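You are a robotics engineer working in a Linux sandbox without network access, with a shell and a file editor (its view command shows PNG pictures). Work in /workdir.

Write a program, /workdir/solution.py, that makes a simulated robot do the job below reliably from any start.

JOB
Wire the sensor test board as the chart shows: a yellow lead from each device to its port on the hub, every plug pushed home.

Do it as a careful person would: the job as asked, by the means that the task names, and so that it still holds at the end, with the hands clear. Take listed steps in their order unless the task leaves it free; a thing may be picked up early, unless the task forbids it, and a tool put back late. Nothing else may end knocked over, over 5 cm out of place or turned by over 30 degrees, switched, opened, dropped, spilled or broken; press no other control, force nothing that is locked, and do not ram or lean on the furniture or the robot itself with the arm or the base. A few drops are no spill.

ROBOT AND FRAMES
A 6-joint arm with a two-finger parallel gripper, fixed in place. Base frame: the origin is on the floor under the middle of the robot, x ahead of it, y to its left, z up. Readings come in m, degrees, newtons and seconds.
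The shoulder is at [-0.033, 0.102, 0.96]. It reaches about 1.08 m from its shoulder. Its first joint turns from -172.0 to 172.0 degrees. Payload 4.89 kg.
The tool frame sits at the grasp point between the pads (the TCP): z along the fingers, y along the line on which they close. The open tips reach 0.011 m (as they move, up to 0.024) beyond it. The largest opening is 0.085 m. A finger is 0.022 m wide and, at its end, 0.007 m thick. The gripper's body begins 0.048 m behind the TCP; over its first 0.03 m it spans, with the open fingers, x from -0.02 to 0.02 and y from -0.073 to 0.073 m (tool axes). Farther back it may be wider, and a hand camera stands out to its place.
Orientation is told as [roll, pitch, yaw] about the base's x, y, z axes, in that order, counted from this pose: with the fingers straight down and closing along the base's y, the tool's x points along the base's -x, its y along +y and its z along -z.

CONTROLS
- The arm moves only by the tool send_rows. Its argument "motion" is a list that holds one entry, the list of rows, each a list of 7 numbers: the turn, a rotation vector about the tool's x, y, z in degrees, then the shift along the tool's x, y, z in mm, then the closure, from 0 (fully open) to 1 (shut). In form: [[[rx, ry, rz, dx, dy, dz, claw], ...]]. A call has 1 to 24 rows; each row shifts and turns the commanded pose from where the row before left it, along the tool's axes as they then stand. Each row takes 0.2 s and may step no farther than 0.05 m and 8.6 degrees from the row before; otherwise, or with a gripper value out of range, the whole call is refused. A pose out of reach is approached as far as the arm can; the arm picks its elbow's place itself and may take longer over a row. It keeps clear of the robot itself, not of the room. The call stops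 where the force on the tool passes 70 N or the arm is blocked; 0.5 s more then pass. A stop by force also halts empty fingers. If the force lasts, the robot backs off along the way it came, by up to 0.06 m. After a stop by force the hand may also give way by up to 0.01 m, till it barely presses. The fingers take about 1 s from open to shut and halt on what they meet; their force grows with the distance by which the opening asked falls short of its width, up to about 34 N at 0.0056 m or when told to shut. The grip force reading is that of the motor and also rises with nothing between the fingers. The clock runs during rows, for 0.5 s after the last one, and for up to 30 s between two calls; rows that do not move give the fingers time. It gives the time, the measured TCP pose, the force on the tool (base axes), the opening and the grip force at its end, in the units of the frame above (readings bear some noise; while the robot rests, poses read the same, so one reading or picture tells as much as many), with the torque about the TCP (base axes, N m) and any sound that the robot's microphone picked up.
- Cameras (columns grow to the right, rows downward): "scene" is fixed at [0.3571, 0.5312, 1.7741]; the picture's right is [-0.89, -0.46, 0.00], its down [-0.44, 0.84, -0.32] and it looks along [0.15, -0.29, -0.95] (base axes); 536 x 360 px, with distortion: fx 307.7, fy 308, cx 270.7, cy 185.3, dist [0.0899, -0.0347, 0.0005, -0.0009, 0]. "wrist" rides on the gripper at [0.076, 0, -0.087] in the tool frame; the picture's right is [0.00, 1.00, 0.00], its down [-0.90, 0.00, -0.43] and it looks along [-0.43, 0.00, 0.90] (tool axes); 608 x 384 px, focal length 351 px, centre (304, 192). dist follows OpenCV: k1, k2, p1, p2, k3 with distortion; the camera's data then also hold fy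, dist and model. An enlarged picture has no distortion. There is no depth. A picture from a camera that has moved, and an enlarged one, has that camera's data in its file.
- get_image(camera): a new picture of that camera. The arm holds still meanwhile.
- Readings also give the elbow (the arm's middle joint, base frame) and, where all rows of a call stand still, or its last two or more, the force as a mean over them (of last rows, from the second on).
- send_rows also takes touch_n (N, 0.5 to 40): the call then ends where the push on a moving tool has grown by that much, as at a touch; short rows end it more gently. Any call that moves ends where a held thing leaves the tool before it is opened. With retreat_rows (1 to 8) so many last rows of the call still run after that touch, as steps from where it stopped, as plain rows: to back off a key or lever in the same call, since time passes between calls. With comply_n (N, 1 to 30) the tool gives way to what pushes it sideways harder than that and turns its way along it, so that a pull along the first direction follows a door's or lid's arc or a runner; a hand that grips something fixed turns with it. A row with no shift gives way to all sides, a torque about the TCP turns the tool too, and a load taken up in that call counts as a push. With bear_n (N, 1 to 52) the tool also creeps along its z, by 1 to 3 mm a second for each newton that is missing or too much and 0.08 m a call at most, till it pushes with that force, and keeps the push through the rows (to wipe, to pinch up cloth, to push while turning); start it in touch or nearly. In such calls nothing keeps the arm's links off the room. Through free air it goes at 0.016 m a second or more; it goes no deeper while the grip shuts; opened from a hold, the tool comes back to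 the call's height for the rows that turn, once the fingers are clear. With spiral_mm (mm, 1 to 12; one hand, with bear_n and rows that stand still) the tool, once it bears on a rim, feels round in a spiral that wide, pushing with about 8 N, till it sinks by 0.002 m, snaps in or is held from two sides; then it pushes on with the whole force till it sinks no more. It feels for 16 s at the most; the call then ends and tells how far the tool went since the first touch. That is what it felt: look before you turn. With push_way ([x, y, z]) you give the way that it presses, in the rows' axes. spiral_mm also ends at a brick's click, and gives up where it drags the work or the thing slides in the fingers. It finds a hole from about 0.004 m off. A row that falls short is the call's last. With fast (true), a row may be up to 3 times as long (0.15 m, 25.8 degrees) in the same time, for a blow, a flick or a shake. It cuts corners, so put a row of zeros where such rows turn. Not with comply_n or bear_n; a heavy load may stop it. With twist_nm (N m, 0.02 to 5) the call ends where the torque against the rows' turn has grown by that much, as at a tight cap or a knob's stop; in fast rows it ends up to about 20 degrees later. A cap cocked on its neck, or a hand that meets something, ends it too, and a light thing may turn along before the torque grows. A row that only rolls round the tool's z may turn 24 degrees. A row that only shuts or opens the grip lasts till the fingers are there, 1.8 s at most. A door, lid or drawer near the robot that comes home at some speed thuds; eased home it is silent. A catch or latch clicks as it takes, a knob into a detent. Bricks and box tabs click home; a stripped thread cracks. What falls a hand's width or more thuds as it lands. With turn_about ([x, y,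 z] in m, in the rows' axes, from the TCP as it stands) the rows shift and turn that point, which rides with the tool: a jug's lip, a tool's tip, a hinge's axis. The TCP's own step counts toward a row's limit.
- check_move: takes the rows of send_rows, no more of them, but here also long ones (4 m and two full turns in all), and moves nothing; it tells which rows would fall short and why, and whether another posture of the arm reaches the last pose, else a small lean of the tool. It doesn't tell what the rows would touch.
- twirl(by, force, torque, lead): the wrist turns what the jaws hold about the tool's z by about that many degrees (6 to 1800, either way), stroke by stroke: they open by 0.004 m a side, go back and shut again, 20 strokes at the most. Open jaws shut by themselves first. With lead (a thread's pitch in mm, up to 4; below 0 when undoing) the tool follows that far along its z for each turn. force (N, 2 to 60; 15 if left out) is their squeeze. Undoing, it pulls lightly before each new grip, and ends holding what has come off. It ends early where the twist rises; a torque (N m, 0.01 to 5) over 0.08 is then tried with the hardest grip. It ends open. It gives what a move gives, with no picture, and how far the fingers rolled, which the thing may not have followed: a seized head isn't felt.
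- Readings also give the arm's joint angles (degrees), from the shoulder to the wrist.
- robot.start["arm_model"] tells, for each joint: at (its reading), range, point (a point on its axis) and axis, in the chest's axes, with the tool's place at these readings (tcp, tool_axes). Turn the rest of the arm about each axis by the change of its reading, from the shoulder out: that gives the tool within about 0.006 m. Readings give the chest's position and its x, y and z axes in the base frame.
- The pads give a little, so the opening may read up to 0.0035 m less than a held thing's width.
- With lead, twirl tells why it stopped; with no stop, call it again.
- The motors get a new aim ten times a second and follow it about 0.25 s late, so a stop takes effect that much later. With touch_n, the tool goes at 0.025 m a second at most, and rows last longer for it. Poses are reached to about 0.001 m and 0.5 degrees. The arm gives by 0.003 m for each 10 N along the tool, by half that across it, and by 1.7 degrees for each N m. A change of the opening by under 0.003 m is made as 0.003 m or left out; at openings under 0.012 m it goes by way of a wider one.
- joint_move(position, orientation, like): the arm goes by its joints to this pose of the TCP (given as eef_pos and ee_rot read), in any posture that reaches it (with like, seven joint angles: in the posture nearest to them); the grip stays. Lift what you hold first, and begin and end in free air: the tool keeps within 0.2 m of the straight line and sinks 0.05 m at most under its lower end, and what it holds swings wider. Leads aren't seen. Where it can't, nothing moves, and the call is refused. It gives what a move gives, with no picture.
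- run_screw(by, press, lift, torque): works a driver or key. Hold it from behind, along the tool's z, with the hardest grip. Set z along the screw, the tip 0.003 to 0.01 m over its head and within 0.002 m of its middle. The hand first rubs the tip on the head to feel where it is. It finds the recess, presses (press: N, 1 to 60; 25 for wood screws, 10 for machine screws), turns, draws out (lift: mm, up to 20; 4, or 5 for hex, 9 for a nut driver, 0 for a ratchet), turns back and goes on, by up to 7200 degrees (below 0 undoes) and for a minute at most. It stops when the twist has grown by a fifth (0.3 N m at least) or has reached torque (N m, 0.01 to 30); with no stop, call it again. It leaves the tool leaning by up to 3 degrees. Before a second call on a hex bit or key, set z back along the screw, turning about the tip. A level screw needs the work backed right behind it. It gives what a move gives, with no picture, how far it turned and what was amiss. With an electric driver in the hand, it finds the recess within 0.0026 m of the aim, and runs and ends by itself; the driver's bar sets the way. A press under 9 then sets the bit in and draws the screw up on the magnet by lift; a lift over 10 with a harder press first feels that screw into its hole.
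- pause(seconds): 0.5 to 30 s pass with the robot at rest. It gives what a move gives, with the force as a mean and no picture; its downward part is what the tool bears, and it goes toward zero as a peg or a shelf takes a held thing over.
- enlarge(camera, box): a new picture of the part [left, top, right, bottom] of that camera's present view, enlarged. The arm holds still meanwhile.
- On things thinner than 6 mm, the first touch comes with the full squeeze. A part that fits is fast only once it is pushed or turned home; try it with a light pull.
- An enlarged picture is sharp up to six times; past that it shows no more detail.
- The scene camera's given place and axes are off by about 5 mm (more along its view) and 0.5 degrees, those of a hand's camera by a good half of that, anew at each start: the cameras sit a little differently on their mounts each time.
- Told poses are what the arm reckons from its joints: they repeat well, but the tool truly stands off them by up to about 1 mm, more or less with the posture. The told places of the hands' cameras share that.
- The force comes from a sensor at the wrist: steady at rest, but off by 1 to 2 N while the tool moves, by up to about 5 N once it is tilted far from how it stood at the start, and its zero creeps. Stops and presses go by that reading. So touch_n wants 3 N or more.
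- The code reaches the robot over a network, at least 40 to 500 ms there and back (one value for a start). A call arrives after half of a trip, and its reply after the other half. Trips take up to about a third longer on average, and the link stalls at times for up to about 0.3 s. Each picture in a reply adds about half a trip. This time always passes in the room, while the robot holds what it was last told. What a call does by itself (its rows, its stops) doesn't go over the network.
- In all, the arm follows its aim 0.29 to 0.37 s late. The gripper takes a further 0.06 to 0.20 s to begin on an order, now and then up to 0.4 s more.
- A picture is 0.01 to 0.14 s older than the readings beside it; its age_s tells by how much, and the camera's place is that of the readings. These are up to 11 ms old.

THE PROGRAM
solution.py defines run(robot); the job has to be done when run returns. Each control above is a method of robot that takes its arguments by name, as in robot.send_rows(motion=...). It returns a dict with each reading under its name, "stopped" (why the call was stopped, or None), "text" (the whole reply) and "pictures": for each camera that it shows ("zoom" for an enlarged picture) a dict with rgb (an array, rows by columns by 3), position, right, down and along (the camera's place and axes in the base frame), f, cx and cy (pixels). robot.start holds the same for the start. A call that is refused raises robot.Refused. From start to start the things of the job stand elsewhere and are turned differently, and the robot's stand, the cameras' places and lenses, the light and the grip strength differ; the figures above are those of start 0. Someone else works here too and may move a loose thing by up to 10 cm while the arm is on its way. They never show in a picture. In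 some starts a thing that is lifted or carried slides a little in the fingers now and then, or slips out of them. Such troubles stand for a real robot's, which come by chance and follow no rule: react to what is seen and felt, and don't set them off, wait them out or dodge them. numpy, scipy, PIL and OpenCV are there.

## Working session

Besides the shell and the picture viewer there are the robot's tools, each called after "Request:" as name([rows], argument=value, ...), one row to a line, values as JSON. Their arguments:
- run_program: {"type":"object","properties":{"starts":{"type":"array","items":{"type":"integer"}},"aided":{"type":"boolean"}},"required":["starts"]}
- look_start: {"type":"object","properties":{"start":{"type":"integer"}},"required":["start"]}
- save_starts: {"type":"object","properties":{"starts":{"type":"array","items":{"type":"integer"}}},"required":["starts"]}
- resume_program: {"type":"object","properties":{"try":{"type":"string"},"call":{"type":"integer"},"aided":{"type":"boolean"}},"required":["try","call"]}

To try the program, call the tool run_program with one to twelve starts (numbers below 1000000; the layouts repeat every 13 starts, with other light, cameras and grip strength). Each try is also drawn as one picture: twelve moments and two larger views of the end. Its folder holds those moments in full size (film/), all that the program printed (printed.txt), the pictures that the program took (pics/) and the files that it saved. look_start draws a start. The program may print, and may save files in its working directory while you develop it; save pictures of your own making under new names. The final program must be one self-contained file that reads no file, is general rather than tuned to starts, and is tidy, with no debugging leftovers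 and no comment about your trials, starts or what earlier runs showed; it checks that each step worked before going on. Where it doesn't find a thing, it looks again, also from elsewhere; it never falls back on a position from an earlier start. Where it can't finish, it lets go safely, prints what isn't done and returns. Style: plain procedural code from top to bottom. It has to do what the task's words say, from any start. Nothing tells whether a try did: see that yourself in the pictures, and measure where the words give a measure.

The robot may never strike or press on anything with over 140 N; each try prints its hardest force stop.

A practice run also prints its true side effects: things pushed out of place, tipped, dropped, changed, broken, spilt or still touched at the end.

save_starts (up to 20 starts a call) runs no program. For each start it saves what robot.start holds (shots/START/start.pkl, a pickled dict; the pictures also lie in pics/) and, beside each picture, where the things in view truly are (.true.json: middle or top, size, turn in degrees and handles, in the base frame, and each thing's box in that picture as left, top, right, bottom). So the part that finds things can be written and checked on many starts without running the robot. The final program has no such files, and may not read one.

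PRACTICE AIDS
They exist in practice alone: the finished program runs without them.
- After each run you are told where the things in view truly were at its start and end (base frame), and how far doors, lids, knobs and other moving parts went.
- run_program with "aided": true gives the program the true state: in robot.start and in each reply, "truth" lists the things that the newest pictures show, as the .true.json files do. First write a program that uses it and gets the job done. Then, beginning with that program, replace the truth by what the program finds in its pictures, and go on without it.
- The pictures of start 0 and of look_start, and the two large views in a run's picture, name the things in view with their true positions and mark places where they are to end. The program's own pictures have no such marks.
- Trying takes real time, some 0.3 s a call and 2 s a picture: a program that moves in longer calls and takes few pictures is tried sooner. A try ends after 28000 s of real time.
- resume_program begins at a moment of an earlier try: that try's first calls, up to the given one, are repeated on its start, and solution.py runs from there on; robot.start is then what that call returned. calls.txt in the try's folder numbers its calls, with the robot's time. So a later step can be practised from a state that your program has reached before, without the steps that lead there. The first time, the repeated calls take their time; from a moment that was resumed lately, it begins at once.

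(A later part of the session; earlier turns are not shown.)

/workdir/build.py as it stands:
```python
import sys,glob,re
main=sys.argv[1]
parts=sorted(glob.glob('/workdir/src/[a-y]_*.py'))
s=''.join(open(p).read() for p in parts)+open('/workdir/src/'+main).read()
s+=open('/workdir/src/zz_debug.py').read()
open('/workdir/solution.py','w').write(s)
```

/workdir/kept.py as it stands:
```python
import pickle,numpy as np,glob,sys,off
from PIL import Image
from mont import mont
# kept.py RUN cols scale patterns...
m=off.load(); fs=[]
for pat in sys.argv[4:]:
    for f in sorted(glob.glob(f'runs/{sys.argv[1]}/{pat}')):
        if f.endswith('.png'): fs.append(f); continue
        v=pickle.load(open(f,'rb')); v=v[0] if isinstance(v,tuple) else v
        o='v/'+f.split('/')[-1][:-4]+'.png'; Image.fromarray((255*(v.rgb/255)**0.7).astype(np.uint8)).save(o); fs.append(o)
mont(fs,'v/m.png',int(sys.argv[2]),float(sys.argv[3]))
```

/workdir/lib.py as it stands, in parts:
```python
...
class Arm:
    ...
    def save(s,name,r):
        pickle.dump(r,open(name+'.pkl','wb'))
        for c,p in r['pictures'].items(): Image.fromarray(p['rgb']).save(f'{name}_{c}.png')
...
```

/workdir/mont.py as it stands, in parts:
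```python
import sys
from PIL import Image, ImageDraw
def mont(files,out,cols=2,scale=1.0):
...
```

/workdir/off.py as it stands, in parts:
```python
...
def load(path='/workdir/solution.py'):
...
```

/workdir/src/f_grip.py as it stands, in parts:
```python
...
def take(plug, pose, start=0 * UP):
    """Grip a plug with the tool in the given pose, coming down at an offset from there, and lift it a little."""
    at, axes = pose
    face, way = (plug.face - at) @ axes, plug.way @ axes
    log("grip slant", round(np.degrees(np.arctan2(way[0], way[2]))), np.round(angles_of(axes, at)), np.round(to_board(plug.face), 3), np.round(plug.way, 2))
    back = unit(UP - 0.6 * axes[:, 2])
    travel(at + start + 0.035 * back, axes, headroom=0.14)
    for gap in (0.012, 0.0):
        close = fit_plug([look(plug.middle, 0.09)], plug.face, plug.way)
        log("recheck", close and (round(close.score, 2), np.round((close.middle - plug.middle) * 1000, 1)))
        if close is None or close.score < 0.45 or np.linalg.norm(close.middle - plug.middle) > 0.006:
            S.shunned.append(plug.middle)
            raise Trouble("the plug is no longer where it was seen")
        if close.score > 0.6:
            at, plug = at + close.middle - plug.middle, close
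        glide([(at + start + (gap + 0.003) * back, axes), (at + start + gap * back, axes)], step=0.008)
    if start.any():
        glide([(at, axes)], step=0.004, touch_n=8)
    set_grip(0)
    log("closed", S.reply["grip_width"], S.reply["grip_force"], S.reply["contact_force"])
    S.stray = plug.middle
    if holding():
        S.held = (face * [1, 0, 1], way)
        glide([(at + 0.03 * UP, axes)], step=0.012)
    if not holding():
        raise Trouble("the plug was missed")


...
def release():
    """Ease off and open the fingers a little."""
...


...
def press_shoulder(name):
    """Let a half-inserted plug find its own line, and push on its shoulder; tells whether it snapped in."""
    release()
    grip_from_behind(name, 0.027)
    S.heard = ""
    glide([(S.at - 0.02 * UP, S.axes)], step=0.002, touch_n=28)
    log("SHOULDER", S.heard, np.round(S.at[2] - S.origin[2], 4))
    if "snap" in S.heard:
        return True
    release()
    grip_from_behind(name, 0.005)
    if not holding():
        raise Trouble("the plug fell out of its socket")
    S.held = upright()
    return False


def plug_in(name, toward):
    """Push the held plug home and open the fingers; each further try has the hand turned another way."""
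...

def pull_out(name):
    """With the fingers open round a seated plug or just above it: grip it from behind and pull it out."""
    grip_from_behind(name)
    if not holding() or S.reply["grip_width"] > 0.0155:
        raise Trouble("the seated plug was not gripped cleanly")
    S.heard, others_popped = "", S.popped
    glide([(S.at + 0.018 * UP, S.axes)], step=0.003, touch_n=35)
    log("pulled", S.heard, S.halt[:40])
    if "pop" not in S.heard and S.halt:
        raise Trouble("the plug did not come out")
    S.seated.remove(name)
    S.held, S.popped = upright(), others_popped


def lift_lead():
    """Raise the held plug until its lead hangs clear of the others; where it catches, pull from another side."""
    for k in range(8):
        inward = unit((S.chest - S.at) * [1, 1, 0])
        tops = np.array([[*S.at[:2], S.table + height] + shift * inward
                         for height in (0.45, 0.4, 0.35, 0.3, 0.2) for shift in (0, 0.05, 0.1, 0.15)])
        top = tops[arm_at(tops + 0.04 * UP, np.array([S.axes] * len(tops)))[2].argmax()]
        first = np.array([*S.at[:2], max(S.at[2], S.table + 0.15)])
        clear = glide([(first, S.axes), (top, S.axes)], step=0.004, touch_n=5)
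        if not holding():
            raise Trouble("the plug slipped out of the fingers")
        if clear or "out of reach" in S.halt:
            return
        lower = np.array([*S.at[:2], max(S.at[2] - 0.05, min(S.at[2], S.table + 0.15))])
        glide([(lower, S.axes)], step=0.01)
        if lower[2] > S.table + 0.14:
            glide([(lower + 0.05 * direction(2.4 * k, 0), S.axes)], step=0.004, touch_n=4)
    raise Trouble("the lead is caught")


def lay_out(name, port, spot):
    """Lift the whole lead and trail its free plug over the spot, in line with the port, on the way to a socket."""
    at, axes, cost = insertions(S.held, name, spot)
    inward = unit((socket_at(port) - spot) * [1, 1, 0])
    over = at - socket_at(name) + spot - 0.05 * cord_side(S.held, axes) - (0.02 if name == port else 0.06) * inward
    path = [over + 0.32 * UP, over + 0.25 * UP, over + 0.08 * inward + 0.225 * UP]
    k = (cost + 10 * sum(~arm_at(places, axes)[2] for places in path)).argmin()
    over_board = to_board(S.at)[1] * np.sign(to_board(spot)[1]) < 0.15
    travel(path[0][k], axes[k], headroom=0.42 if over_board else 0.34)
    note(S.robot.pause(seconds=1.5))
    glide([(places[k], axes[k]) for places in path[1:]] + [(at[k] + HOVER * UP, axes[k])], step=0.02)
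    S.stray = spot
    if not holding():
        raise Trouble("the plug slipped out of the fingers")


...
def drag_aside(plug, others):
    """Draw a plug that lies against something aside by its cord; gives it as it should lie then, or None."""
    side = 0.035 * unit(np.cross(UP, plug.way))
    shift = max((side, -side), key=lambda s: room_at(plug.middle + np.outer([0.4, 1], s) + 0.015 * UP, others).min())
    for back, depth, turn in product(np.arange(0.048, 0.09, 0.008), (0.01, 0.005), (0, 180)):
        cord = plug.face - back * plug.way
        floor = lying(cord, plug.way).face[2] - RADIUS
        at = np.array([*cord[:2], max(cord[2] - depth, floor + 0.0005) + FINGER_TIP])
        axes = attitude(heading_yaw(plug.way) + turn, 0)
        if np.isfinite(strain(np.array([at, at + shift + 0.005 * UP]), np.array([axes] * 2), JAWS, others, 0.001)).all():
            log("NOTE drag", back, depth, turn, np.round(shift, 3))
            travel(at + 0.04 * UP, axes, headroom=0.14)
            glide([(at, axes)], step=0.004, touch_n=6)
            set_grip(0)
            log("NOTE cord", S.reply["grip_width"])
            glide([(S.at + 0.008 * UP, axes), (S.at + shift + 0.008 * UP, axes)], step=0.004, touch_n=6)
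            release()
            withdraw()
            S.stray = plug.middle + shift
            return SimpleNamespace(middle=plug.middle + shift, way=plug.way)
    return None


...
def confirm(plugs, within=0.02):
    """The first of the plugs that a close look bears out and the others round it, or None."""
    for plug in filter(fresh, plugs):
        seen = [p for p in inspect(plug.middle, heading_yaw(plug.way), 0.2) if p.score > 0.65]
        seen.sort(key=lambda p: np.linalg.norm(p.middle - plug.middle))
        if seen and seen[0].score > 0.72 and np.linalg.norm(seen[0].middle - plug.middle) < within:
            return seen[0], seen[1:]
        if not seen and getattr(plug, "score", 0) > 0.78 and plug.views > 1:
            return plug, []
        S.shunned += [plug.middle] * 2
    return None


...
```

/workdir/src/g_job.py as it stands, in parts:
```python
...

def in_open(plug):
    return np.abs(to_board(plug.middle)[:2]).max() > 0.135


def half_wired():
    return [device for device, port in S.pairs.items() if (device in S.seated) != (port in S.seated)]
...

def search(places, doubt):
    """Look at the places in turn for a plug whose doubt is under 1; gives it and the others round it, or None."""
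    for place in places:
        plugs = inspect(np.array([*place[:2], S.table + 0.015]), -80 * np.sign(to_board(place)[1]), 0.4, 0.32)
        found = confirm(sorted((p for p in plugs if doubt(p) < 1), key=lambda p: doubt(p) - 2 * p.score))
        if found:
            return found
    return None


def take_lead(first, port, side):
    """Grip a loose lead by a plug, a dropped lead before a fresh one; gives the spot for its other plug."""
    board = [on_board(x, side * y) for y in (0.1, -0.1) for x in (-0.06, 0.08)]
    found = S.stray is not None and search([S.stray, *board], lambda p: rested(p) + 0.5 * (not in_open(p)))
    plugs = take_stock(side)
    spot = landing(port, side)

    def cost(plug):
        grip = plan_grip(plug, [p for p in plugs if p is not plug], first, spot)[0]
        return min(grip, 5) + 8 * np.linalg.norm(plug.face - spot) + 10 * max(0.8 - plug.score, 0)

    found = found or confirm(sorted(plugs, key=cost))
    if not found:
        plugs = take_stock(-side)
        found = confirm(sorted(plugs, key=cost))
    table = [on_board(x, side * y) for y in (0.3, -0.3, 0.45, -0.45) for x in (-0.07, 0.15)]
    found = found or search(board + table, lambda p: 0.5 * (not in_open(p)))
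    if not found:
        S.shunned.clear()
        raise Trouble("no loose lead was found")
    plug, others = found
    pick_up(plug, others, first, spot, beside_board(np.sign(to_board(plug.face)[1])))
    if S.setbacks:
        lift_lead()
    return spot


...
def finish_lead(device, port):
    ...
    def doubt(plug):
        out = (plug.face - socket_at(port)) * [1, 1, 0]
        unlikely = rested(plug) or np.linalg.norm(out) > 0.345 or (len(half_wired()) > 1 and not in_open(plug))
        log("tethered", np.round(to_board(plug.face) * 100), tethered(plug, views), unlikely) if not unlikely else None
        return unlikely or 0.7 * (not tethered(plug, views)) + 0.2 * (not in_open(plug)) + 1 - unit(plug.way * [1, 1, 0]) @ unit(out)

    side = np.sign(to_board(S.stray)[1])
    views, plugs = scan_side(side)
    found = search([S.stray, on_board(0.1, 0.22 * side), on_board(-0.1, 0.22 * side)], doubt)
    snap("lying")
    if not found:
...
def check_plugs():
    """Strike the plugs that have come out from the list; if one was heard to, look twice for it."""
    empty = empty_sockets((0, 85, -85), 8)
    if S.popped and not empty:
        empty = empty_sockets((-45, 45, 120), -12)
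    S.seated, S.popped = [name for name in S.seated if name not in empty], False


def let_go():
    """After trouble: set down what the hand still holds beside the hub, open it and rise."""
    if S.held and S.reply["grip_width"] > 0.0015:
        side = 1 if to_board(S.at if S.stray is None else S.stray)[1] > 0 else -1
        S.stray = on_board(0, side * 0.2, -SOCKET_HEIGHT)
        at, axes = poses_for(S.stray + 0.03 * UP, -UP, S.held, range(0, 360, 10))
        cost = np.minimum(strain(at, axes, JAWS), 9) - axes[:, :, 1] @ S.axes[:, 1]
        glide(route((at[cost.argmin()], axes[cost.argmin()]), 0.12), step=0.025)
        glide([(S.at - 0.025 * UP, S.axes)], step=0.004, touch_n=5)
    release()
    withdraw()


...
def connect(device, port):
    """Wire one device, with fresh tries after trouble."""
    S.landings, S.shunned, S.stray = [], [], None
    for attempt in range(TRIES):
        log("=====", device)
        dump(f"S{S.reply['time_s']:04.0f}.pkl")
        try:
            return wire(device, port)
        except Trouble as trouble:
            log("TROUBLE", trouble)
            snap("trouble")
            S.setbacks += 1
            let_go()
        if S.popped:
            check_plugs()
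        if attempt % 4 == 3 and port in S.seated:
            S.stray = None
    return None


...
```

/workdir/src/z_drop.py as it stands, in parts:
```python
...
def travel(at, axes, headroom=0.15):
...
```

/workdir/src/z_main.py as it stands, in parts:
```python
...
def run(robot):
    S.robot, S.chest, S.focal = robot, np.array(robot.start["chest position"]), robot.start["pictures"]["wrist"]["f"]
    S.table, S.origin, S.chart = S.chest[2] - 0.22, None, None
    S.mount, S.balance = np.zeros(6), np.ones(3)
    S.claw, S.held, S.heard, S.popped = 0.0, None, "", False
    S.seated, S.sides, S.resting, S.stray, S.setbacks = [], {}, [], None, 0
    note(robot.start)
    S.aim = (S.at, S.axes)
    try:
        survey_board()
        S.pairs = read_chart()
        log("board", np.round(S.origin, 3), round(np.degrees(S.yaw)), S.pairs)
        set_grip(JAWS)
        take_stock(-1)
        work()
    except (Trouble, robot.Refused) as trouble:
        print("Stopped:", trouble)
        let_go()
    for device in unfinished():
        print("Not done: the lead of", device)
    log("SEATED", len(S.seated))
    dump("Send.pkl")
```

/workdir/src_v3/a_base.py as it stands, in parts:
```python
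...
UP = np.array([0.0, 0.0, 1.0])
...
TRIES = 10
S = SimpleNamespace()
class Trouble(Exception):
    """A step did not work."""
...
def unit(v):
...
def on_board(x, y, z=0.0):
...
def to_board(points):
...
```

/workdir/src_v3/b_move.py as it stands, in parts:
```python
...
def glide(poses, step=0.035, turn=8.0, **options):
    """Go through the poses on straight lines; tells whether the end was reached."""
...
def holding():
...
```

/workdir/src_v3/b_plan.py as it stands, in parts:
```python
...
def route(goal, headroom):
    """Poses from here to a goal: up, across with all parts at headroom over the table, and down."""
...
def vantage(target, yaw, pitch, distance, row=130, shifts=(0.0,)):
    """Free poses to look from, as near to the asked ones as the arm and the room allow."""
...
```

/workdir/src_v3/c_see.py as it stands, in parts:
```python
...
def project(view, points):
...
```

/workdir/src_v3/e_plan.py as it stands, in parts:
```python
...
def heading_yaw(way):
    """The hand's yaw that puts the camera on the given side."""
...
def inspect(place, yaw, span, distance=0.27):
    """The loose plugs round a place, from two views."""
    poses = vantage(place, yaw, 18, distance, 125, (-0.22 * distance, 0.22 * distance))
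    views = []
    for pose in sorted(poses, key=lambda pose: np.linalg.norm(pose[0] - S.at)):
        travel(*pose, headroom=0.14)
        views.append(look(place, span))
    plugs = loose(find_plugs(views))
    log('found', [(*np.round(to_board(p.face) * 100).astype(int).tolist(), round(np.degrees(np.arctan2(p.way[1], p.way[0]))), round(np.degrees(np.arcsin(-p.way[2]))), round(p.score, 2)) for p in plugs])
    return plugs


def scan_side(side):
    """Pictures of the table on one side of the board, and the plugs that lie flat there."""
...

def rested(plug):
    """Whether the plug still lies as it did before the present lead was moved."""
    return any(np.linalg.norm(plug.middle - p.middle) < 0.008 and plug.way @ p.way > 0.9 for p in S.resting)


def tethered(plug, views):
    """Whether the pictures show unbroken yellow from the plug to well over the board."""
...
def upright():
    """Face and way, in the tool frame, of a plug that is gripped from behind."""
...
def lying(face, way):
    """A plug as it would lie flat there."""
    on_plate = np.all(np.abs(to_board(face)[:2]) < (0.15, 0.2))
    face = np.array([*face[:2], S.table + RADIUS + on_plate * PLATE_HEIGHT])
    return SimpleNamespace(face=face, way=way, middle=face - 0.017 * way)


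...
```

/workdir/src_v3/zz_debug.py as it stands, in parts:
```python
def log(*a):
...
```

View /workdir/v/m.png

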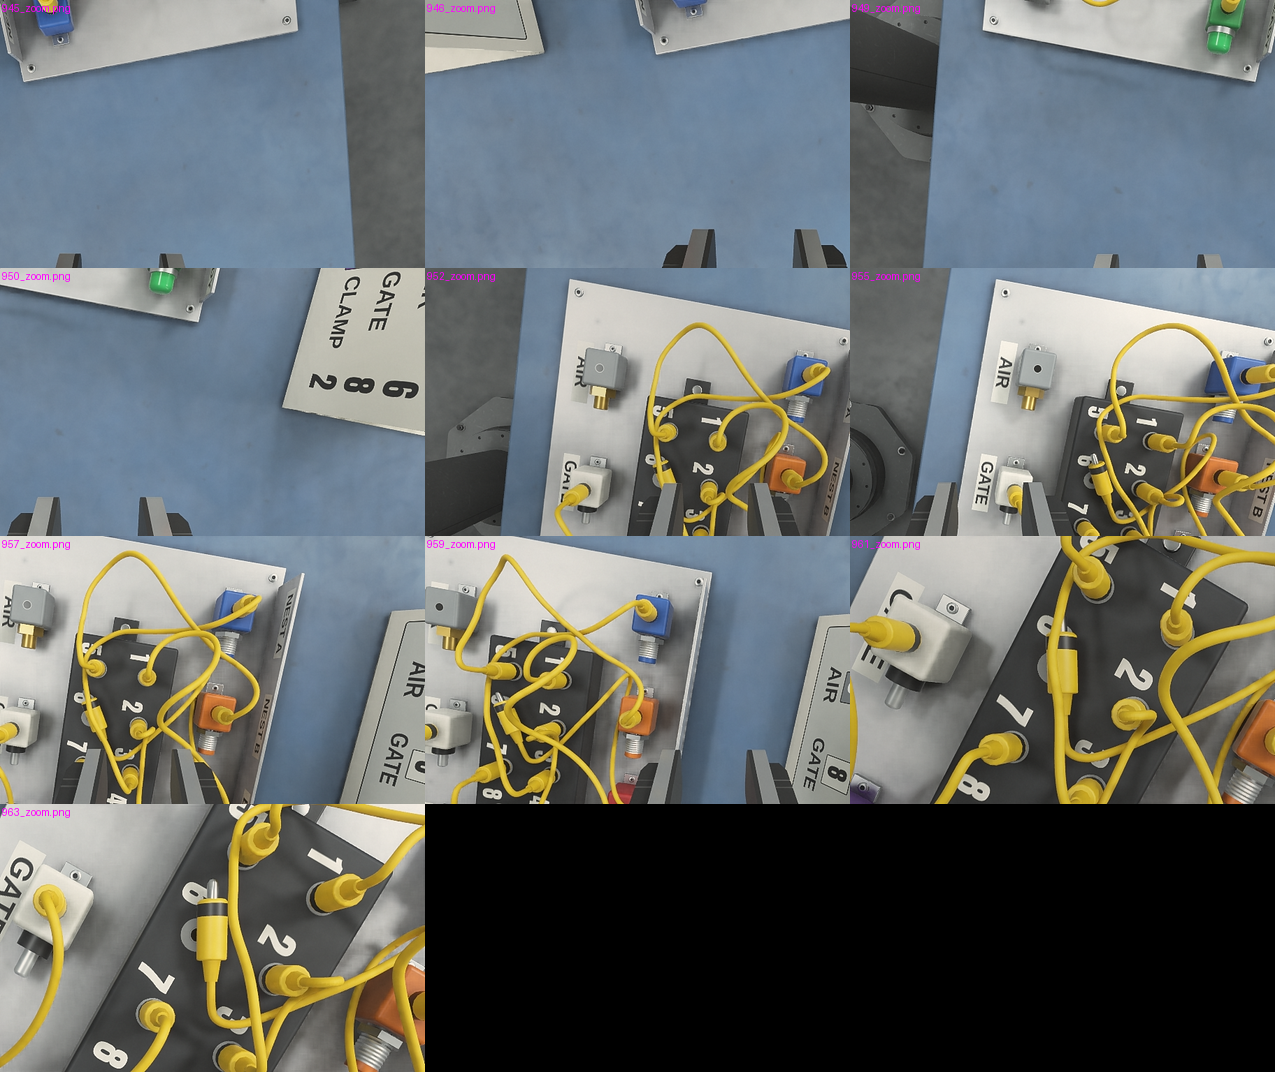

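```bash
cd /workdir && python3 - <<'E'
def sub(f,a,b):
    s=open(f).read(); assert s.count(a)==1,(f,a,s.count(a)); open(f,'w').write(s.replace(a,b))
# viewpoints vary with the attempt
sub('src/e_plan.py','''    poses = vantage(place, yaw, 18, distance, 125, (-0.22 * distance, 0.22 * distance))
''','''    poses = vantage(place, yaw + (0, 35, -35)[S.attempt % 3], 18, distance, 125, (-0.22 * distance, 0.22 * distance))
''')
sub('src/e_plan.py','''    return SimpleNamespace(face=face, way=way, middle=face - 0.017 * way)
''','''    return SimpleNamespace(face=face, way=way, middle=face - 0.017 * way, views=0)
''')
sub('src/e_plan.py','''def rested(plug):
    """Whether the plug still lies as it did before the present lead was moved."""
    return any(np.linalg.norm(plug.middle - p.middle) < 0.008 and plug.way @ p.way > 0.9 for p in S.resting)
''','''def alike(one, other, within):
    return np.linalg.norm(one.middle - other.middle) < within and one.way @ other.way > 0.9


def rested(plug):
    """Whether the plug still lies as it did before the present lead was moved."""
    return any(alike(plug, p, 0.008) for p in S.resting)


def in_open(plug):
    return np.abs(to_board(plug.middle)[:2]).max() > 0.135
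''')
sub('src/g_job.py','''def in_open(plug):
    return np.abs(to_board(plug.middle)[:2]).max() > 0.135


''','')
sub('src/f_grip.py','SimpleNamespace(middle=plug.middle + shift, way=plug.way)','SimpleNamespace(middle=plug.middle + shift, way=plug.way, views=0)')
sub('src/f_grip.py','''        seen = [p for p in inspect(plug.middle, heading_yaw(plug.way), 0.2) if p.score > 0.65]
        seen.sort(key=lambda p: np.linalg.norm(p.middle - plug.middle))
        if seen and seen[0].score > 0.72 and np.linalg.norm(seen[0].middle - plug.middle) < within:
            return seen[0], seen[1:]
        if not seen and getattr(plug, "score", 0) > 0.78 and plug.views > 1:
            return plug, []
''','''        seen = inspect(plug.middle, heading_yaw(plug.way), 0.2)
        sure = [p for p in seen if p.score > 0.72 or plug.views > 1 and p.score + plug.score > 1.3 and alike(p, plug, 0.003)]
        nearest = min(sure, key=lambda p: np.linalg.norm(p.middle - plug.middle), default=None)
        if nearest and np.linalg.norm(nearest.middle - plug.middle) < within:
            return nearest, [p for p in seen if p is not nearest and p.score > 0.65]
        if not sure and plug.views > 1 and plug.score > 0.78:
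            return plug, []
''')
sub('src/f_grip.py','''        glide([(at + 0.03 * UP, axes)], step=0.012)
    if not holding():
        raise Trouble("the plug was missed")
''','''        S.resting = [p for p in S.resting if not alike(p, plug, 0.008)]
        if in_open(plug):
            glide([(at + 0.03 * UP, axes)], step=0.012)
        elif not glide([(at + 0.13 * UP, axes)], step=0.004, touch_n=5) and holding():
            glide([(at + 0.004 * UP, axes)], step=0.004, touch_n=8)
            release()
            S.shunned.append(plug.middle)
            raise Trouble("another cord is caught with the plug")
    if not holding():
        raise Trouble("the plug was missed")
''')
sub('src/f_grip.py','''    """Raise the held plug until its lead hangs clear of the others; where it catches, pull from another side."""
    for k in range(8):
''','''    """Raise the held plug, from another side where its lead catches; tells whether the lead came clear."""
    for k in range(6):
''')
sub('src/f_grip.py','''step=0.004, touch_n=5)
        if not holding():
            raise Trouble("the plug slipped out of the fingers")
        if clear or "out of reach" in S.halt:
            return
''','''step=0.004, touch_n=5 + 0.3 * k)
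        if not holding():
            raise Trouble("the plug slipped out of the fingers")
        if clear or "out of reach" in S.halt:
            return True
''')
sub('src/f_grip.py','''    raise Trouble("the lead is caught")
''','''    return False
''')
sub('src/g_job.py','''    board = [on_board(x, side * y) for y in (0.1, -0.1) for x in (-0.06, 0.08)]
    found = S.stray is not None and search([S.stray, *board], lambda p: rested(p) + 0.5 * (not in_open(p)))
''','''    found = None
    if S.stray is not None or S.fallen:
        places = [on_board(0, side * 0.22) if S.stray is None else S.stray, *over_board(side)]
        found = search(places, lambda p: rested(p) + 0.5 * (not in_open(p)))
    S.fallen = False
''')
sub('src/g_job.py','search(board + table,','search(over_board(side) + table,')
sub('src/g_job.py','''    if S.setbacks:
        lift_lead()
''','''    if S.setbacks and not lift_lead():
        raise Trouble("the lead is caught")
''')
sub('src/g_job.py','''    pull_out(name)
    lift_lead()
''','''    pull_out(name)
    if not lift_lead():
        plug_in(name, S.landings[-1])
        S.stray = S.landings[-1]
        raise Trouble("the lead is caught")
''')
sub('src/g_job.py','''def search(places, doubt):''','''def over_board(side):
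    return [on_board(x, side * y) for y in (0.1, -0.1) for x in (-0.06, 0.08)]


def search(places, doubt):''')
sub('src/g_job.py','''        unlikely = rested(plug) or np.linalg.norm(out) > 0.345 or (len(half_wired()) > 1 and not in_open(plug))
        log("tethered", np.round(to_board(plug.face) * 100), tethered(plug, views), unlikely) if not unlikely else None
        return unlikely or 0.7 * (not tethered(plug, views)) + 0.2 * (not in_open(plug)) + 1 - unit(plug.way * [1, 1, 0]) @ unit(out)

    side = np.sign(to_board(S.stray)[1])
    views, plugs = scan_side(side)
    found = search([S.stray, on_board(0.1, 0.22 * side), on_board(-0.1, 0.22 * side)], doubt)
''','''        if rested(plug) or np.linalg.norm(out) > 0.345 or len(half_wired()) > 1 and not in_open(plug):
            return np.inf
        untied = 0.7 * (not tethered(plug, views)) if in_open(plug) else 0.1
        return untied + 1 - unit(plug.way * [1, 1, 0]) @ unit(out)

    side = np.sign(to_board(S.stray)[1])
    views, plugs = scan_side(side)
    places = [S.stray, on_board(0.1, 0.22 * side), on_board(-0.1, 0.22 * side)]
    found = search(places, doubt) or search(places + over_board(side), lambda p: doubt(p) / 2.11)
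''')
sub('src/g_job.py','''    S.seated, S.popped = [name for name in S.seated if name not in empty], False
''','''    S.seated, S.popped = [name for name in S.seated if name not in empty], False
    S.fallen |= any({device, port} & set(empty) and not {device, port} & set(S.seated) for device, port in S.pairs.items())
''')
sub('src/g_job.py','''        glide(route((at[cost.argmin()], axes[cost.argmin()]), 0.12), step=0.025)
        glide([(S.at - 0.025 * UP, S.axes)], step=0.004, touch_n=5)
''','''        glide(route((at[cost.argmin()], axes[cost.argmin()]), 0.12), step=0.005, turn=3.0, touch_n=7)
        glide([(np.array([*S.at[:2], at[cost.argmin(), 2] - 0.025]), S.axes)], step=0.004, touch_n=4)
''')
sub('src/g_job.py','''    for attempt in range(TRIES):
''','''    for S.attempt in range(TRIES):
''')
sub('src/g_job.py','if attempt % 4 == 3','if S.attempt % 4 == 3')
sub('src/f_grip.py','''    over_board = to_board(S.at)[1] * np.sign(to_board(spot)[1]) < 0.15
    travel(path[0][k], axes[k], headroom=0.42 if over_board else 0.34)
''','''    crosses_board = to_board(S.at)[1] * np.sign(to_board(spot)[1]) < 0.15
    travel(path[0][k], axes[k], headroom=0.42 if crosses_board else 0.34)
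''')
sub('src/z_main.py','''S.stray, S.setbacks = [], {}, [], None, 0
''','''S.stray, S.fallen = [], {}, [], None, False
    S.setbacks, S.attempt = 0, 0
''')
E
sed -n '/^def lay_out/,/^def put_down/p' src/f_grip.py; awk -F'[][]' '$2>=2742 && $2<=3110' runs/028_start13/log.txt | grep -E "hold|touch|pushed|TROUBLE|regrip|pulled" | cut -c1-100 | head -24
```

```text
def lay_out(name, port, spot):
    """Lift the whole lead and trail its free plug over the spot, in line with the port, on the way to a socket."""
    at, axes, cost = insertions(S.held, name, spot)
    inward = unit((socket_at(port) - spot) * [1, 1, 0])
    over = at - socket_at(name) + spot - 0.05 * cord_side(S.held, axes) - (0.02 if name == port else 0.06) * inward
    path = [over + 0.32 * UP, over + 0.25 * UP, over + 0.08 * inward + 0.225 * UP]
    k = (cost + 10 * sum(~arm_at(places, axes)[2] for places in path)).argmin()
    crosses_board = to_board(S.at)[1] * np.sign(to_board(spot)[1]) < 0.15
    travel(path[0][k], axes[k], headroom=0.42 if crosses_board else 0.34)
    note(S.robot.pause(seconds=1.5))
    glide([(places[k], axes[k]) for places in path[1:]] + [(at[k] + HOVER * UP, axes[k])], step=0.02)
    S.stray = spot
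    if not holding():
        raise Trouble("the plug slipped out of the fingers")


def put_down(choices):
[2758] regrip 0.014 [0.1, -2.2, 6.5]
[2761] pulled pop 
[2808] hold [ 9.5  2.  -4. ] [-0.31  0.61  0.08]
[2816] touch 0 [-0.6 -1.2  1.3] 
[2818] pushed [ 0.2 -0.9 -0.4] NOSNAP
[2829] hold [ 1.3  0.  -4. ] [-0.37  0.74 -0.01]
[2846] touch 0 [-0.5 -0.3 -2. ] 
[2848] pushed [-0.3 -0.  -4.2] NOSNAP
[2859] hold [-1.7  0.   2. ] [-0.91  0.94  0.01]
[2876] touch 0 [ 0.1 -0.5 -2.3] 
[2878] pushed [ 0.1 -0.6 -2.5] NOSNAP
[2893] hold [-0.5  0.   0. ] [-0.06  0.59  0.13]
[2912] touch 0 [ 0.4 -0.7 -2.4] 
[2914] pushed [ 0.6 -0.8 -2.5] NOSNAP
[2926] hold [ 1.  0. -4.] [-0.18  0.68 -0.01]
[2944] touch 0 [ 0.  -1.2 -3.7] 
[2946] pushed [-0.1 -0.8 -3.9] NOSNAP
[2963] hold [-0.2  0.   0. ] [-0.28  0.94  0.  ]
[2981] touch 0 [ 0.5 -0.4 -3.4] 
[2984] pushed [ 0.5 -0.6 -3.5] NOSNAP
[2999] hold [-0.7  0.   2. ] [-0.19  0.61  0.08]
[3017] touch 0 [ 0.8 -0.2 -2.6] 
[3020] pushed [ 1.  -0.2 -2.7] NOSNAP
[3032] hold [-0.2  0.   0. ] [0.   0.72 0.13]
```

```bash
cd /workdir && python3 build.py z_main.py && python3 kept.py 028_start13 3 0.7 'k2808_hold*' 'k281*hole*' 'k2829_hold*' 'k2859_hold*' 'k287*swept*' 'k2926_hold*'; awk -F'[][]' '$2>=3032 && $2<=3110' runs/028_start13/log.txt | grep -E "hold|touch|pushed|TROUBLE|regrip|pulled|SHOUL" | cut -c1-100
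```

```text
[3032] hold [-0.2  0.   0. ] [0.   0.72 0.13]
[3050] touch 0 [ 0.2 -1.1 -2.8] 
[3052] pushed [ 0.6 -1.2 -2.9] NOSNAP
[3068] hold [0. 0. 0.] [-0.76  0.84  0.05]
[3087] touch 0 [-0.3 -0.4 -2.8] 
[3089] pushed [-0.3 -0.2 -2.8] NOSNAP
[3096] TROUBLE the plug did not go home
```

View /workdir/v/m.png

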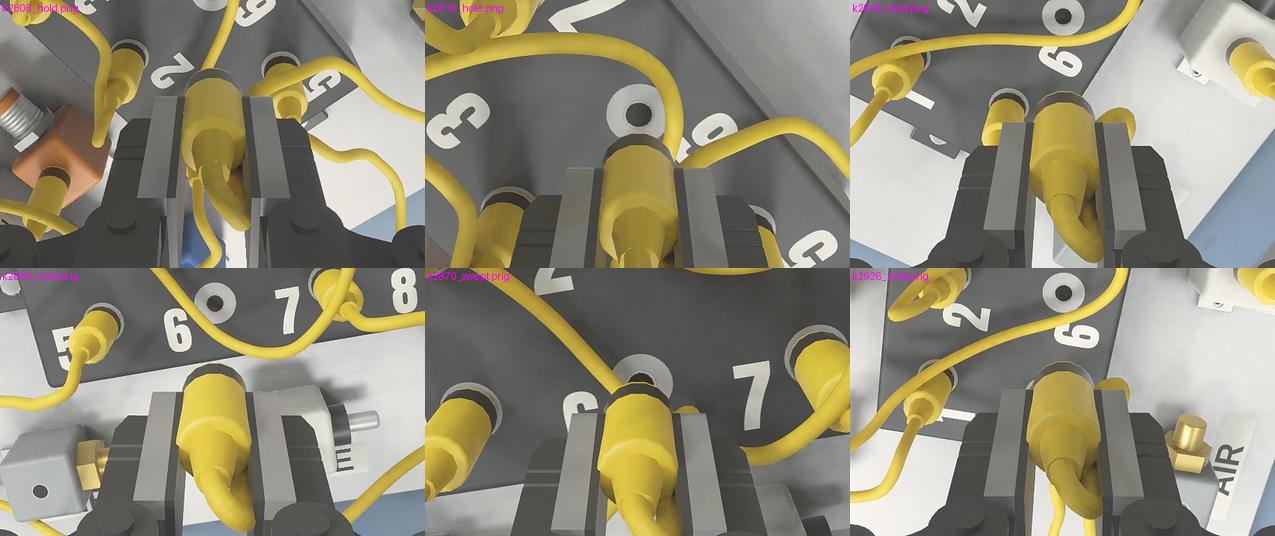

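```bash
cd /workdir && cat > t10.py <<'E'
import off,pickle,numpy as np,sys,cv2,glob
from PIL import Image
from mont import mont
from types import SimpleNamespace as N
m=off.load(); fs=[]
for a in sys.argv[1:]:
  for f in glob.glob('runs/'+a+'_hold.pkl'):
    v,h0,h1=pickle.load(open(f,'rb'))
    im=(255*(v.rgb/255)**0.7).astype(np.uint8).copy()
    for (face,way),col in ((m.upright() if abs(h0[1][0])<0.35 else h0,(255,0,0)),(h1,(0,255,255))):
        e1=np.cross([0,1,0],way); ang=np.linspace(0,2*np.pi,60)[:,None]
        for s in (0.0022,0.0082,0.028):
            P=face-s*way+0.007*(np.cos(ang)*e1+np.sin(ang)*np.array([0,1,0]))
            if s<0.02: P=P[((P-(face-s*way))@(m.LENS-face))>0]
            for u in m.project(v,v.tool_at+P@v.tool_axes.T): cv2.circle(im,(int(u[0]),int(u[1])),1,col,-1)
    o='v/'+f.split('/')[-1][:-4]+'.png'; Image.fromarray(im[60:340,180:430]).save(o); fs.append(o)
mont(fs,'v/m.png',5,1.0)
E
python3 t10.py 026_start100/k0796 026_start100/k0896 026_start100/k0488 028_start13/k2808 028_start13/k2859 028_start13/k4027 028_start13/k4131 026_start7/k0698 026_start7/k0716 026_start6/k057?
```

```text
(no output)
```

View /workdir/v/m.png

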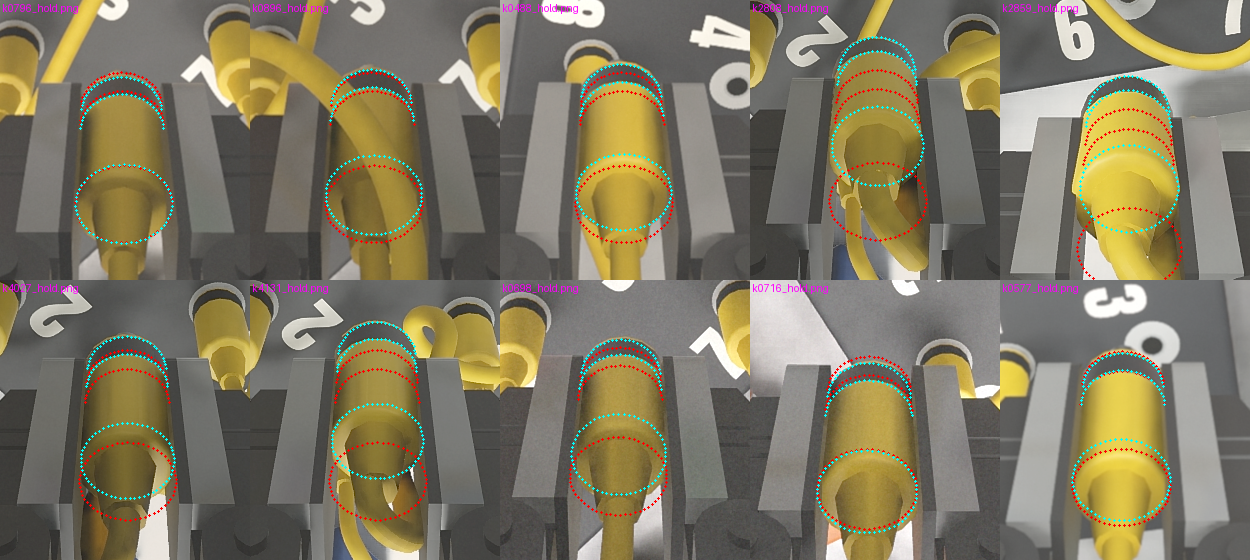

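```bash
cd /workdir && python3 - <<'E'
import glob,re,numpy as np
rows=[]
for d in sorted(glob.glob('runs/02[3-8]_*')):
    try: L=open(d+'/log.txt').read().split('\n')
    except: continue
    for i,l in enumerate(L):
        if 'pulled pop' in l and i+1<len(L) and 'insert' in L[i+1]:
            seg=L[i+1:i+14]
            h=[x for x in seg if '] hold' in x]; 
            t=[x for x in seg if '] touch' in x or 'probe' in x]
            p=[x for x in seg if 'pushed' in x or 'SPIRAL' in x]
            if not h or not t: continue
            num=lambda s:[float(x) for x in re.findall(r'-?\d+\.?\d*',s.split('] ',1)[1])]
            H=num(h[0]); T=num(t[0])[-3:]
            g=num(L[i-2]) if 'regrip' in L[i-2] else [0]*4
            rows.append((H[0],H[1],H[2],min(-H[3],H[4]),T[2],np.hypot(*T[:2]),'snap' in (p[0] if p else ''),np.hypot(*g[1:3]),d[5:]+':'+h[0][1:5]))
rows.sort()
for r in rows: print('%5.1f %3.0f %4.0f q%.2f | z%5.1f lat%.1f %d f%.1f'%r[:8], r[8] if (not r[6] or r[4]>7) else '')
E
```

```text
 -6.7  -1    0 q0.48 | z  9.2 lat1.0 0 f2.8 023_start7:1098
 -4.0  -1   -2 q0.68 | z  6.7 lat1.3 1 f2.3 
 -3.2  -1   -2 q0.73 | z 12.4 lat1.6 0 f0.4 024_start7:551]
 -2.7   0   -2 q0.70 | z  6.1 lat0.9 1 f3.1 
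 -2.7   0    2 q0.48 | z  6.6 lat1.9 1 f1.4 
 -2.5   0   -2 q0.51 | z  6.8 lat1.2 1 f3.0 
 -2.2  -1   -2 q0.70 | z  7.2 lat1.1 1 f0.6 023_start7:610]
 -2.2   0   -2 q0.52 | z  6.3 lat1.2 1 f2.6 
 -2.2   0   -2 q0.95 | z  7.4 lat1.0 1 f3.3 023_start7:932]
 -2.2   0    0 q0.56 | z  6.9 lat1.5 1 f1.9 
 -2.0  -1    2 q0.77 | z  6.1 lat1.2 1 f2.1 
 -2.0   0   -2 q0.63 | z  5.8 lat0.9 1 f0.6 
 -2.0   0    0 q0.94 | z  6.0 lat1.5 1 f1.4 
 -2.0   1   -2 q0.84 | z  5.7 lat1.0 1 f2.1 
 -1.7  -1   -2 q0.91 | z  5.6 lat1.6 1 f0.4 
 -1.7  -1    2 q0.65 | z  6.7 lat0.6 1 f1.4 
 -1.7   0   -2 q0.66 | z  6.1 lat1.1 1 f1.3 
 -1.7   0    0 q0.78 | z  7.0 lat0.4 0 f0.7 028_start14:956]
 -1.5   0   -4 q0.45 | z  5.9 lat1.1 1 f1.7 
 -1.5   0   -4 q0.64 | z  5.5 lat1.3 1 f1.3 
 -1.5   0   -4 q0.92 | z  5.6 lat1.0 1 f1.6 
 -1.5   0   -2 q0.83 | z  5.8 lat0.7 1 f2.5 
 -1.2  -1   -4 q0.40 | z  5.3 lat1.6 1 f1.9 
 -1.2   0   -2 q0.61 | z  6.5 lat0.8 1 f0.6 
 -1.2   0   -2 q0.72 | z  5.6 lat1.1 1 f2.9 
 -1.2   0    0 q0.84 | z  6.1 lat0.8 1 f1.1 
 -1.0  -1    0 q0.46 | z  7.0 lat0.4 0 f1.9 026_start12:886]
 -1.0   0   -4 q0.52 | z  6.7 lat1.7 0 f2.7 024_start7:1666
 -1.0   1   -2 q0.88 | z  6.3 lat1.1 1 f2.3 
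 -0.7  -1   -4 q0.41 | z  5.8 lat1.3 1 f2.6 
 -0.7  -1   -2 q0.57 | z  6.2 lat1.1 1 f2.7 
 -0.7  -1    0 q0.64 | z  6.5 lat1.5 1 f4.9 
 -0.7   0   -2 q0.71 | z  4.7 lat1.8 1 f1.6 
 -0.7   0   -2 q0.89 | z  4.6 lat0.7 1 f0.9 
 -0.7   0    2 q0.72 | z  5.9 lat1.1 1 f0.9 
 -0.5  -1    2 q0.65 | z  5.1 lat0.8 1 f1.3 
 -0.5  -1    2 q0.73 | z  7.5 lat0.3 1 f5.4 028_start13:1667
 -0.5   0    0 q0.58 | z  5.1 lat1.4 1 f1.9 
 -0.5   0    0 q0.73 | z  5.3 lat0.9 1 f0.4 
 -0.2  -1   -2 q0.52 | z  3.8 lat1.6 1 f2.0 
 -0.2  -1   -2 q0.61 | z  4.7 lat0.4 1 f1.1 
 -0.2   0   -2 q0.58 | z  5.1 lat1.1 1 f2.9 
 -0.2   0    0 q0.40 | z  5.3 lat0.1 1 f1.3 
  0.0  -1    0 q0.71 | z  5.3 lat0.8 1 f1.2 
  0.0  -1    2 q0.70 | z  4.2 lat1.0 1 f1.7 
  0.0  -1    2 q0.71 | z  4.7 lat1.1 1 f2.3 
  0.0   0   -2 q0.49 | z  5.0 lat0.7 1 f4.6 
  0.0   0    0 q0.73 | z  5.6 lat1.0 0 f1.7 028_start15:3505
  0.3   0   -4 q0.58 | z  5.2 lat1.2 1 f3.3 
  0.3   0   -4 q0.73 | z  4.3 lat0.9 1 f2.8 
  0.5  -1    0 q0.56 | z  4.1 lat0.8 1 f3.2 
  0.5  -1    0 q0.72 | z  3.9 lat1.0 1 f1.5 
  0.5   0   -6 q0.87 | z  8.3 lat1.1 0 f2.2 023_start6:585]
  0.5   0   -4 q0.80 | z  8.0 lat2.0 0 f0.9 026_start6:577]
  0.5   0    0 q0.61 | z  5.0 lat1.2 1 f1.2 
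  0.8  -1   -2 q0.59 | z  5.8 lat2.1 1 f1.2 
  0.8  -1   -2 q0.66 | z  4.0 lat1.3 1 f0.1 
  0.8   0   -4 q0.63 | z  8.1 lat1.5 1 f4.8 023_start7:489]
  0.8   0   -4 q0.65 | z  3.9 lat0.9 1 f2.9 
  0.8   0   -2 q0.54 | z  3.8 lat1.1 1 f2.9 
  0.8   0   -2 q0.58 | z  5.1 lat1.3 1 f2.9 
  0.8   0    0 q0.58 | z  4.1 lat1.4 1 f3.6 
  0.8   0    2 q0.57 | z  3.7 lat0.5 1 f1.1 
  1.0  -1   -4 q0.52 | z  3.9 lat1.4 1 f5.6 
  1.0   0   -2 q0.69 | z  6.4 lat0.6 1 f1.1 
  1.0   1   -4 q0.69 | z  4.0 lat1.0 1 f0.7 
  1.3  -1   -4 q0.93 | z  6.2 lat1.4 1 f2.2 
  1.3   0   -2 q0.59 | z  3.5 lat1.1 1 f1.0 
  1.3   0   -2 q0.87 | z  2.7 lat0.7 1 f0.7 
  1.5   0   -4 q0.66 | z  5.3 lat1.4 1 f1.2 
  1.5   0   -2 q0.52 | z  8.1 lat0.3 1 f1.0 026_start100:896]
  1.5   0    2 q0.66 | z  2.7 lat1.3 1 f0.7 
  1.8  -1    0 q0.72 | z  2.1 lat1.0 1 f1.0 
  2.0   0   -2 q0.64 | z  6.4 lat0.4 1 f1.7 
  2.0   0   -2 q0.70 | z  2.9 lat0.9 1 f1.8 
  2.3  -1    0 q0.53 | z  2.1 lat0.8 1 f0.7 
  2.5   0   -4 q0.27 | z  6.1 lat0.8 1 f1.2 
  2.8   0   -2 q0.59 | z  5.6 lat1.3 0 f2.7 023_start7:748]
  2.8   0    0 q0.61 | z  2.1 lat0.9 1 f2.0 
  3.0   0   -2 q0.68 | z  6.1 lat1.6 0 f2.6 023_start9:668]
  3.3   0   -2 q0.59 | z  1.7 lat0.5 1 f1.7 
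  3.5   1   -4 q0.59 | z  3.0 lat0.7 1 f1.2 
  4.0   0   -4 q0.45 | z  5.4 lat1.6 0 f1.7 026_start7:698]
  4.8   0    0 q0.48 | z  0.1 lat0.9 1 f2.4 
  8.3   1    0 q0.42 | z  4.3 lat0.4 1 f3.6 
  8.3   2    0 q0.73 | z  3.9 lat1.9 1 f3.5 
```

```bash
cd /workdir && cat > t11.py <<'E'
import glob,re,numpy as np,sys
rows=[]
for d in sorted(glob.glob('runs/'+sys.argv[1]+'_*')):
    try: L=open(d+'/log.txt').read().split('\n')
    except: continue
    for i,l in enumerate(L):
        if '] closed' in l and i+1<len(L) and 'insert' in L[i+1]:
            seg=L[i+1:i+14]
            h=[x for x in seg if '] hold' in x]; 
            t=[x for x in seg if '] touch' in x or 'probe' in x]
            p=[x for x in seg if 'pushed' in x or 'SPIRAL' in x]
            if not h or not t: continue
            num=lambda s:[float(x) for x in re.findall(r'-?\d+\.?\d*',s.split('] ',1)[1])]
            H=num(h[0]); T=num(t[0])[-3:]
            sl=num([x for x in L[max(0,i-8):i] if 'grip slant' in x][-1])[0]
            rows.append((sl,H[0],H[1],H[2],min(-H[3],H[4]),T[2],np.hypot(*T[:2]),'snap' in (p[0] if p else ''),d[5:]+':'+h[0][1:5]))
R=np.array([r[:8] for r in rows],float)
print(len(R),'first-touch misses',(R[:,5]>7.5).sum(),'nosnap',((R[:,5]<=7.5)&(R[:,7]==0)).sum())
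ok=R[(R[:,5]<7.5)&(R[:,4]>0.18)]
print('mean',ok.mean(0).round(2),'sd',ok.std(0).round(2))
print('fit z~slide,side,turn',np.linalg.lstsq(np.c_[ok[:,1:4],np.ones(len(ok))],ok[:,5],rcond=None)[0].round(2))
for r in rows:
    if r[5]>7 or not r[7]: print('s%d %5.1f %3.0f %4.0f q%.2f | z%5.1f lat%.1f %d'%r[:8], r[8])
for s in (25,30,35,40,45): print(s,((R[:,0]-s)**2<5).sum(),(((R[:,0]-s)**2<5)&((R[:,5]>7.5)|(R[:,7]==0))).sum())
E
python3 t11.py '02[3-8]'
```

```text
242 first-touch misses 13 nosnap 12
mean [35.92  0.69 -0.18 -0.5   0.69  5.19  1.06  0.95] sd [5.61 0.64 0.43 2.53 0.11 0.55 0.4  0.22]
fit z~slide,side,turn [-0.13  0.16 -0.02  5.3 ]
s45   0.8  -1   -2 q0.71 | z  5.7 lat1.6 0 023_start7:76] 
s40   1.5   0   -4 q0.75 | z  7.0 lat1.4 0 023_start7:149]
s45   0.5   0   -4 q0.78 | z  9.3 lat0.8 0 023_start7:361]
s25   0.0   0   -2 q0.20 | z  5.8 lat1.5 0 023_start7:842]
s30   0.5   0    0 q0.65 | z  6.2 lat1.9 0 023_start7:1059
s35   1.0   0   -2 q0.79 | z  5.1 lat1.0 0 023_start9:769]
s35   0.8  -1    2 q0.64 | z  9.8 lat1.8 0 024_start10:292]
s45   0.8  -1   -4 q0.73 | z  9.6 lat1.5 1 024_start10:882]
s25  -0.7   0   14 q0.67 | z 10.1 lat0.6 0 024_start6:137]
s25   0.5  -1    4 q0.56 | z  7.1 lat0.6 0 024_start6:955]
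s40   2.3   0   -4 q0.78 | z  5.8 lat1.9 0 024_start7:134]
s35  -0.5   0    0 q0.76 | z  7.6 lat1.4 0 024_start7:712]
s35   2.5   0   -4 q-0.07 | z 12.8 lat3.1 0 026_start100:262]
s30   3.0  -1   -8 q0.72 | z  4.9 lat0.9 0 026_start100:1359
s45   0.8  -1   -4 q0.63 | z  8.6 lat1.0 0 026_start12:962]
s45   0.0   0   -4 q0.59 | z  9.8 lat1.2 0 026_start6:896]
s40   0.3   0    0 q0.76 | z 11.7 lat0.6 0 028_start13:921]
s25  -1.5  -1   -6 q0.67 | z 11.1 lat1.5 0 028_start13:1728
s30  -0.5   0   20 q0.65 | z  5.4 lat0.8 0 028_start13:2133
s35   0.0   0    4 q0.63 | z  7.1 lat1.3 1 028_start13:3195
s35   5.3   1   12 q0.82 | z  9.1 lat1.6 1 028_start13:3737
s35   0.8   0    0 q0.68 | z  5.8 lat0.8 0 028_start14:1464
s40   0.3   0   -2 q0.65 | z  5.7 lat1.3 0 028_start14:1817
s45   0.3  -1   -2 q0.67 | z  8.9 lat0.4 0 028_start15:873]
s25   0.0   0   -2 q0.73 | z  7.7 lat0.7 0 028_start15:2185
s30   1.3   0    0 q0.72 | z  6.3 lat0.3 0 028_start15:2472
25 22 5
30 31 4
35 111 6
40 34 4
45 44 6
```

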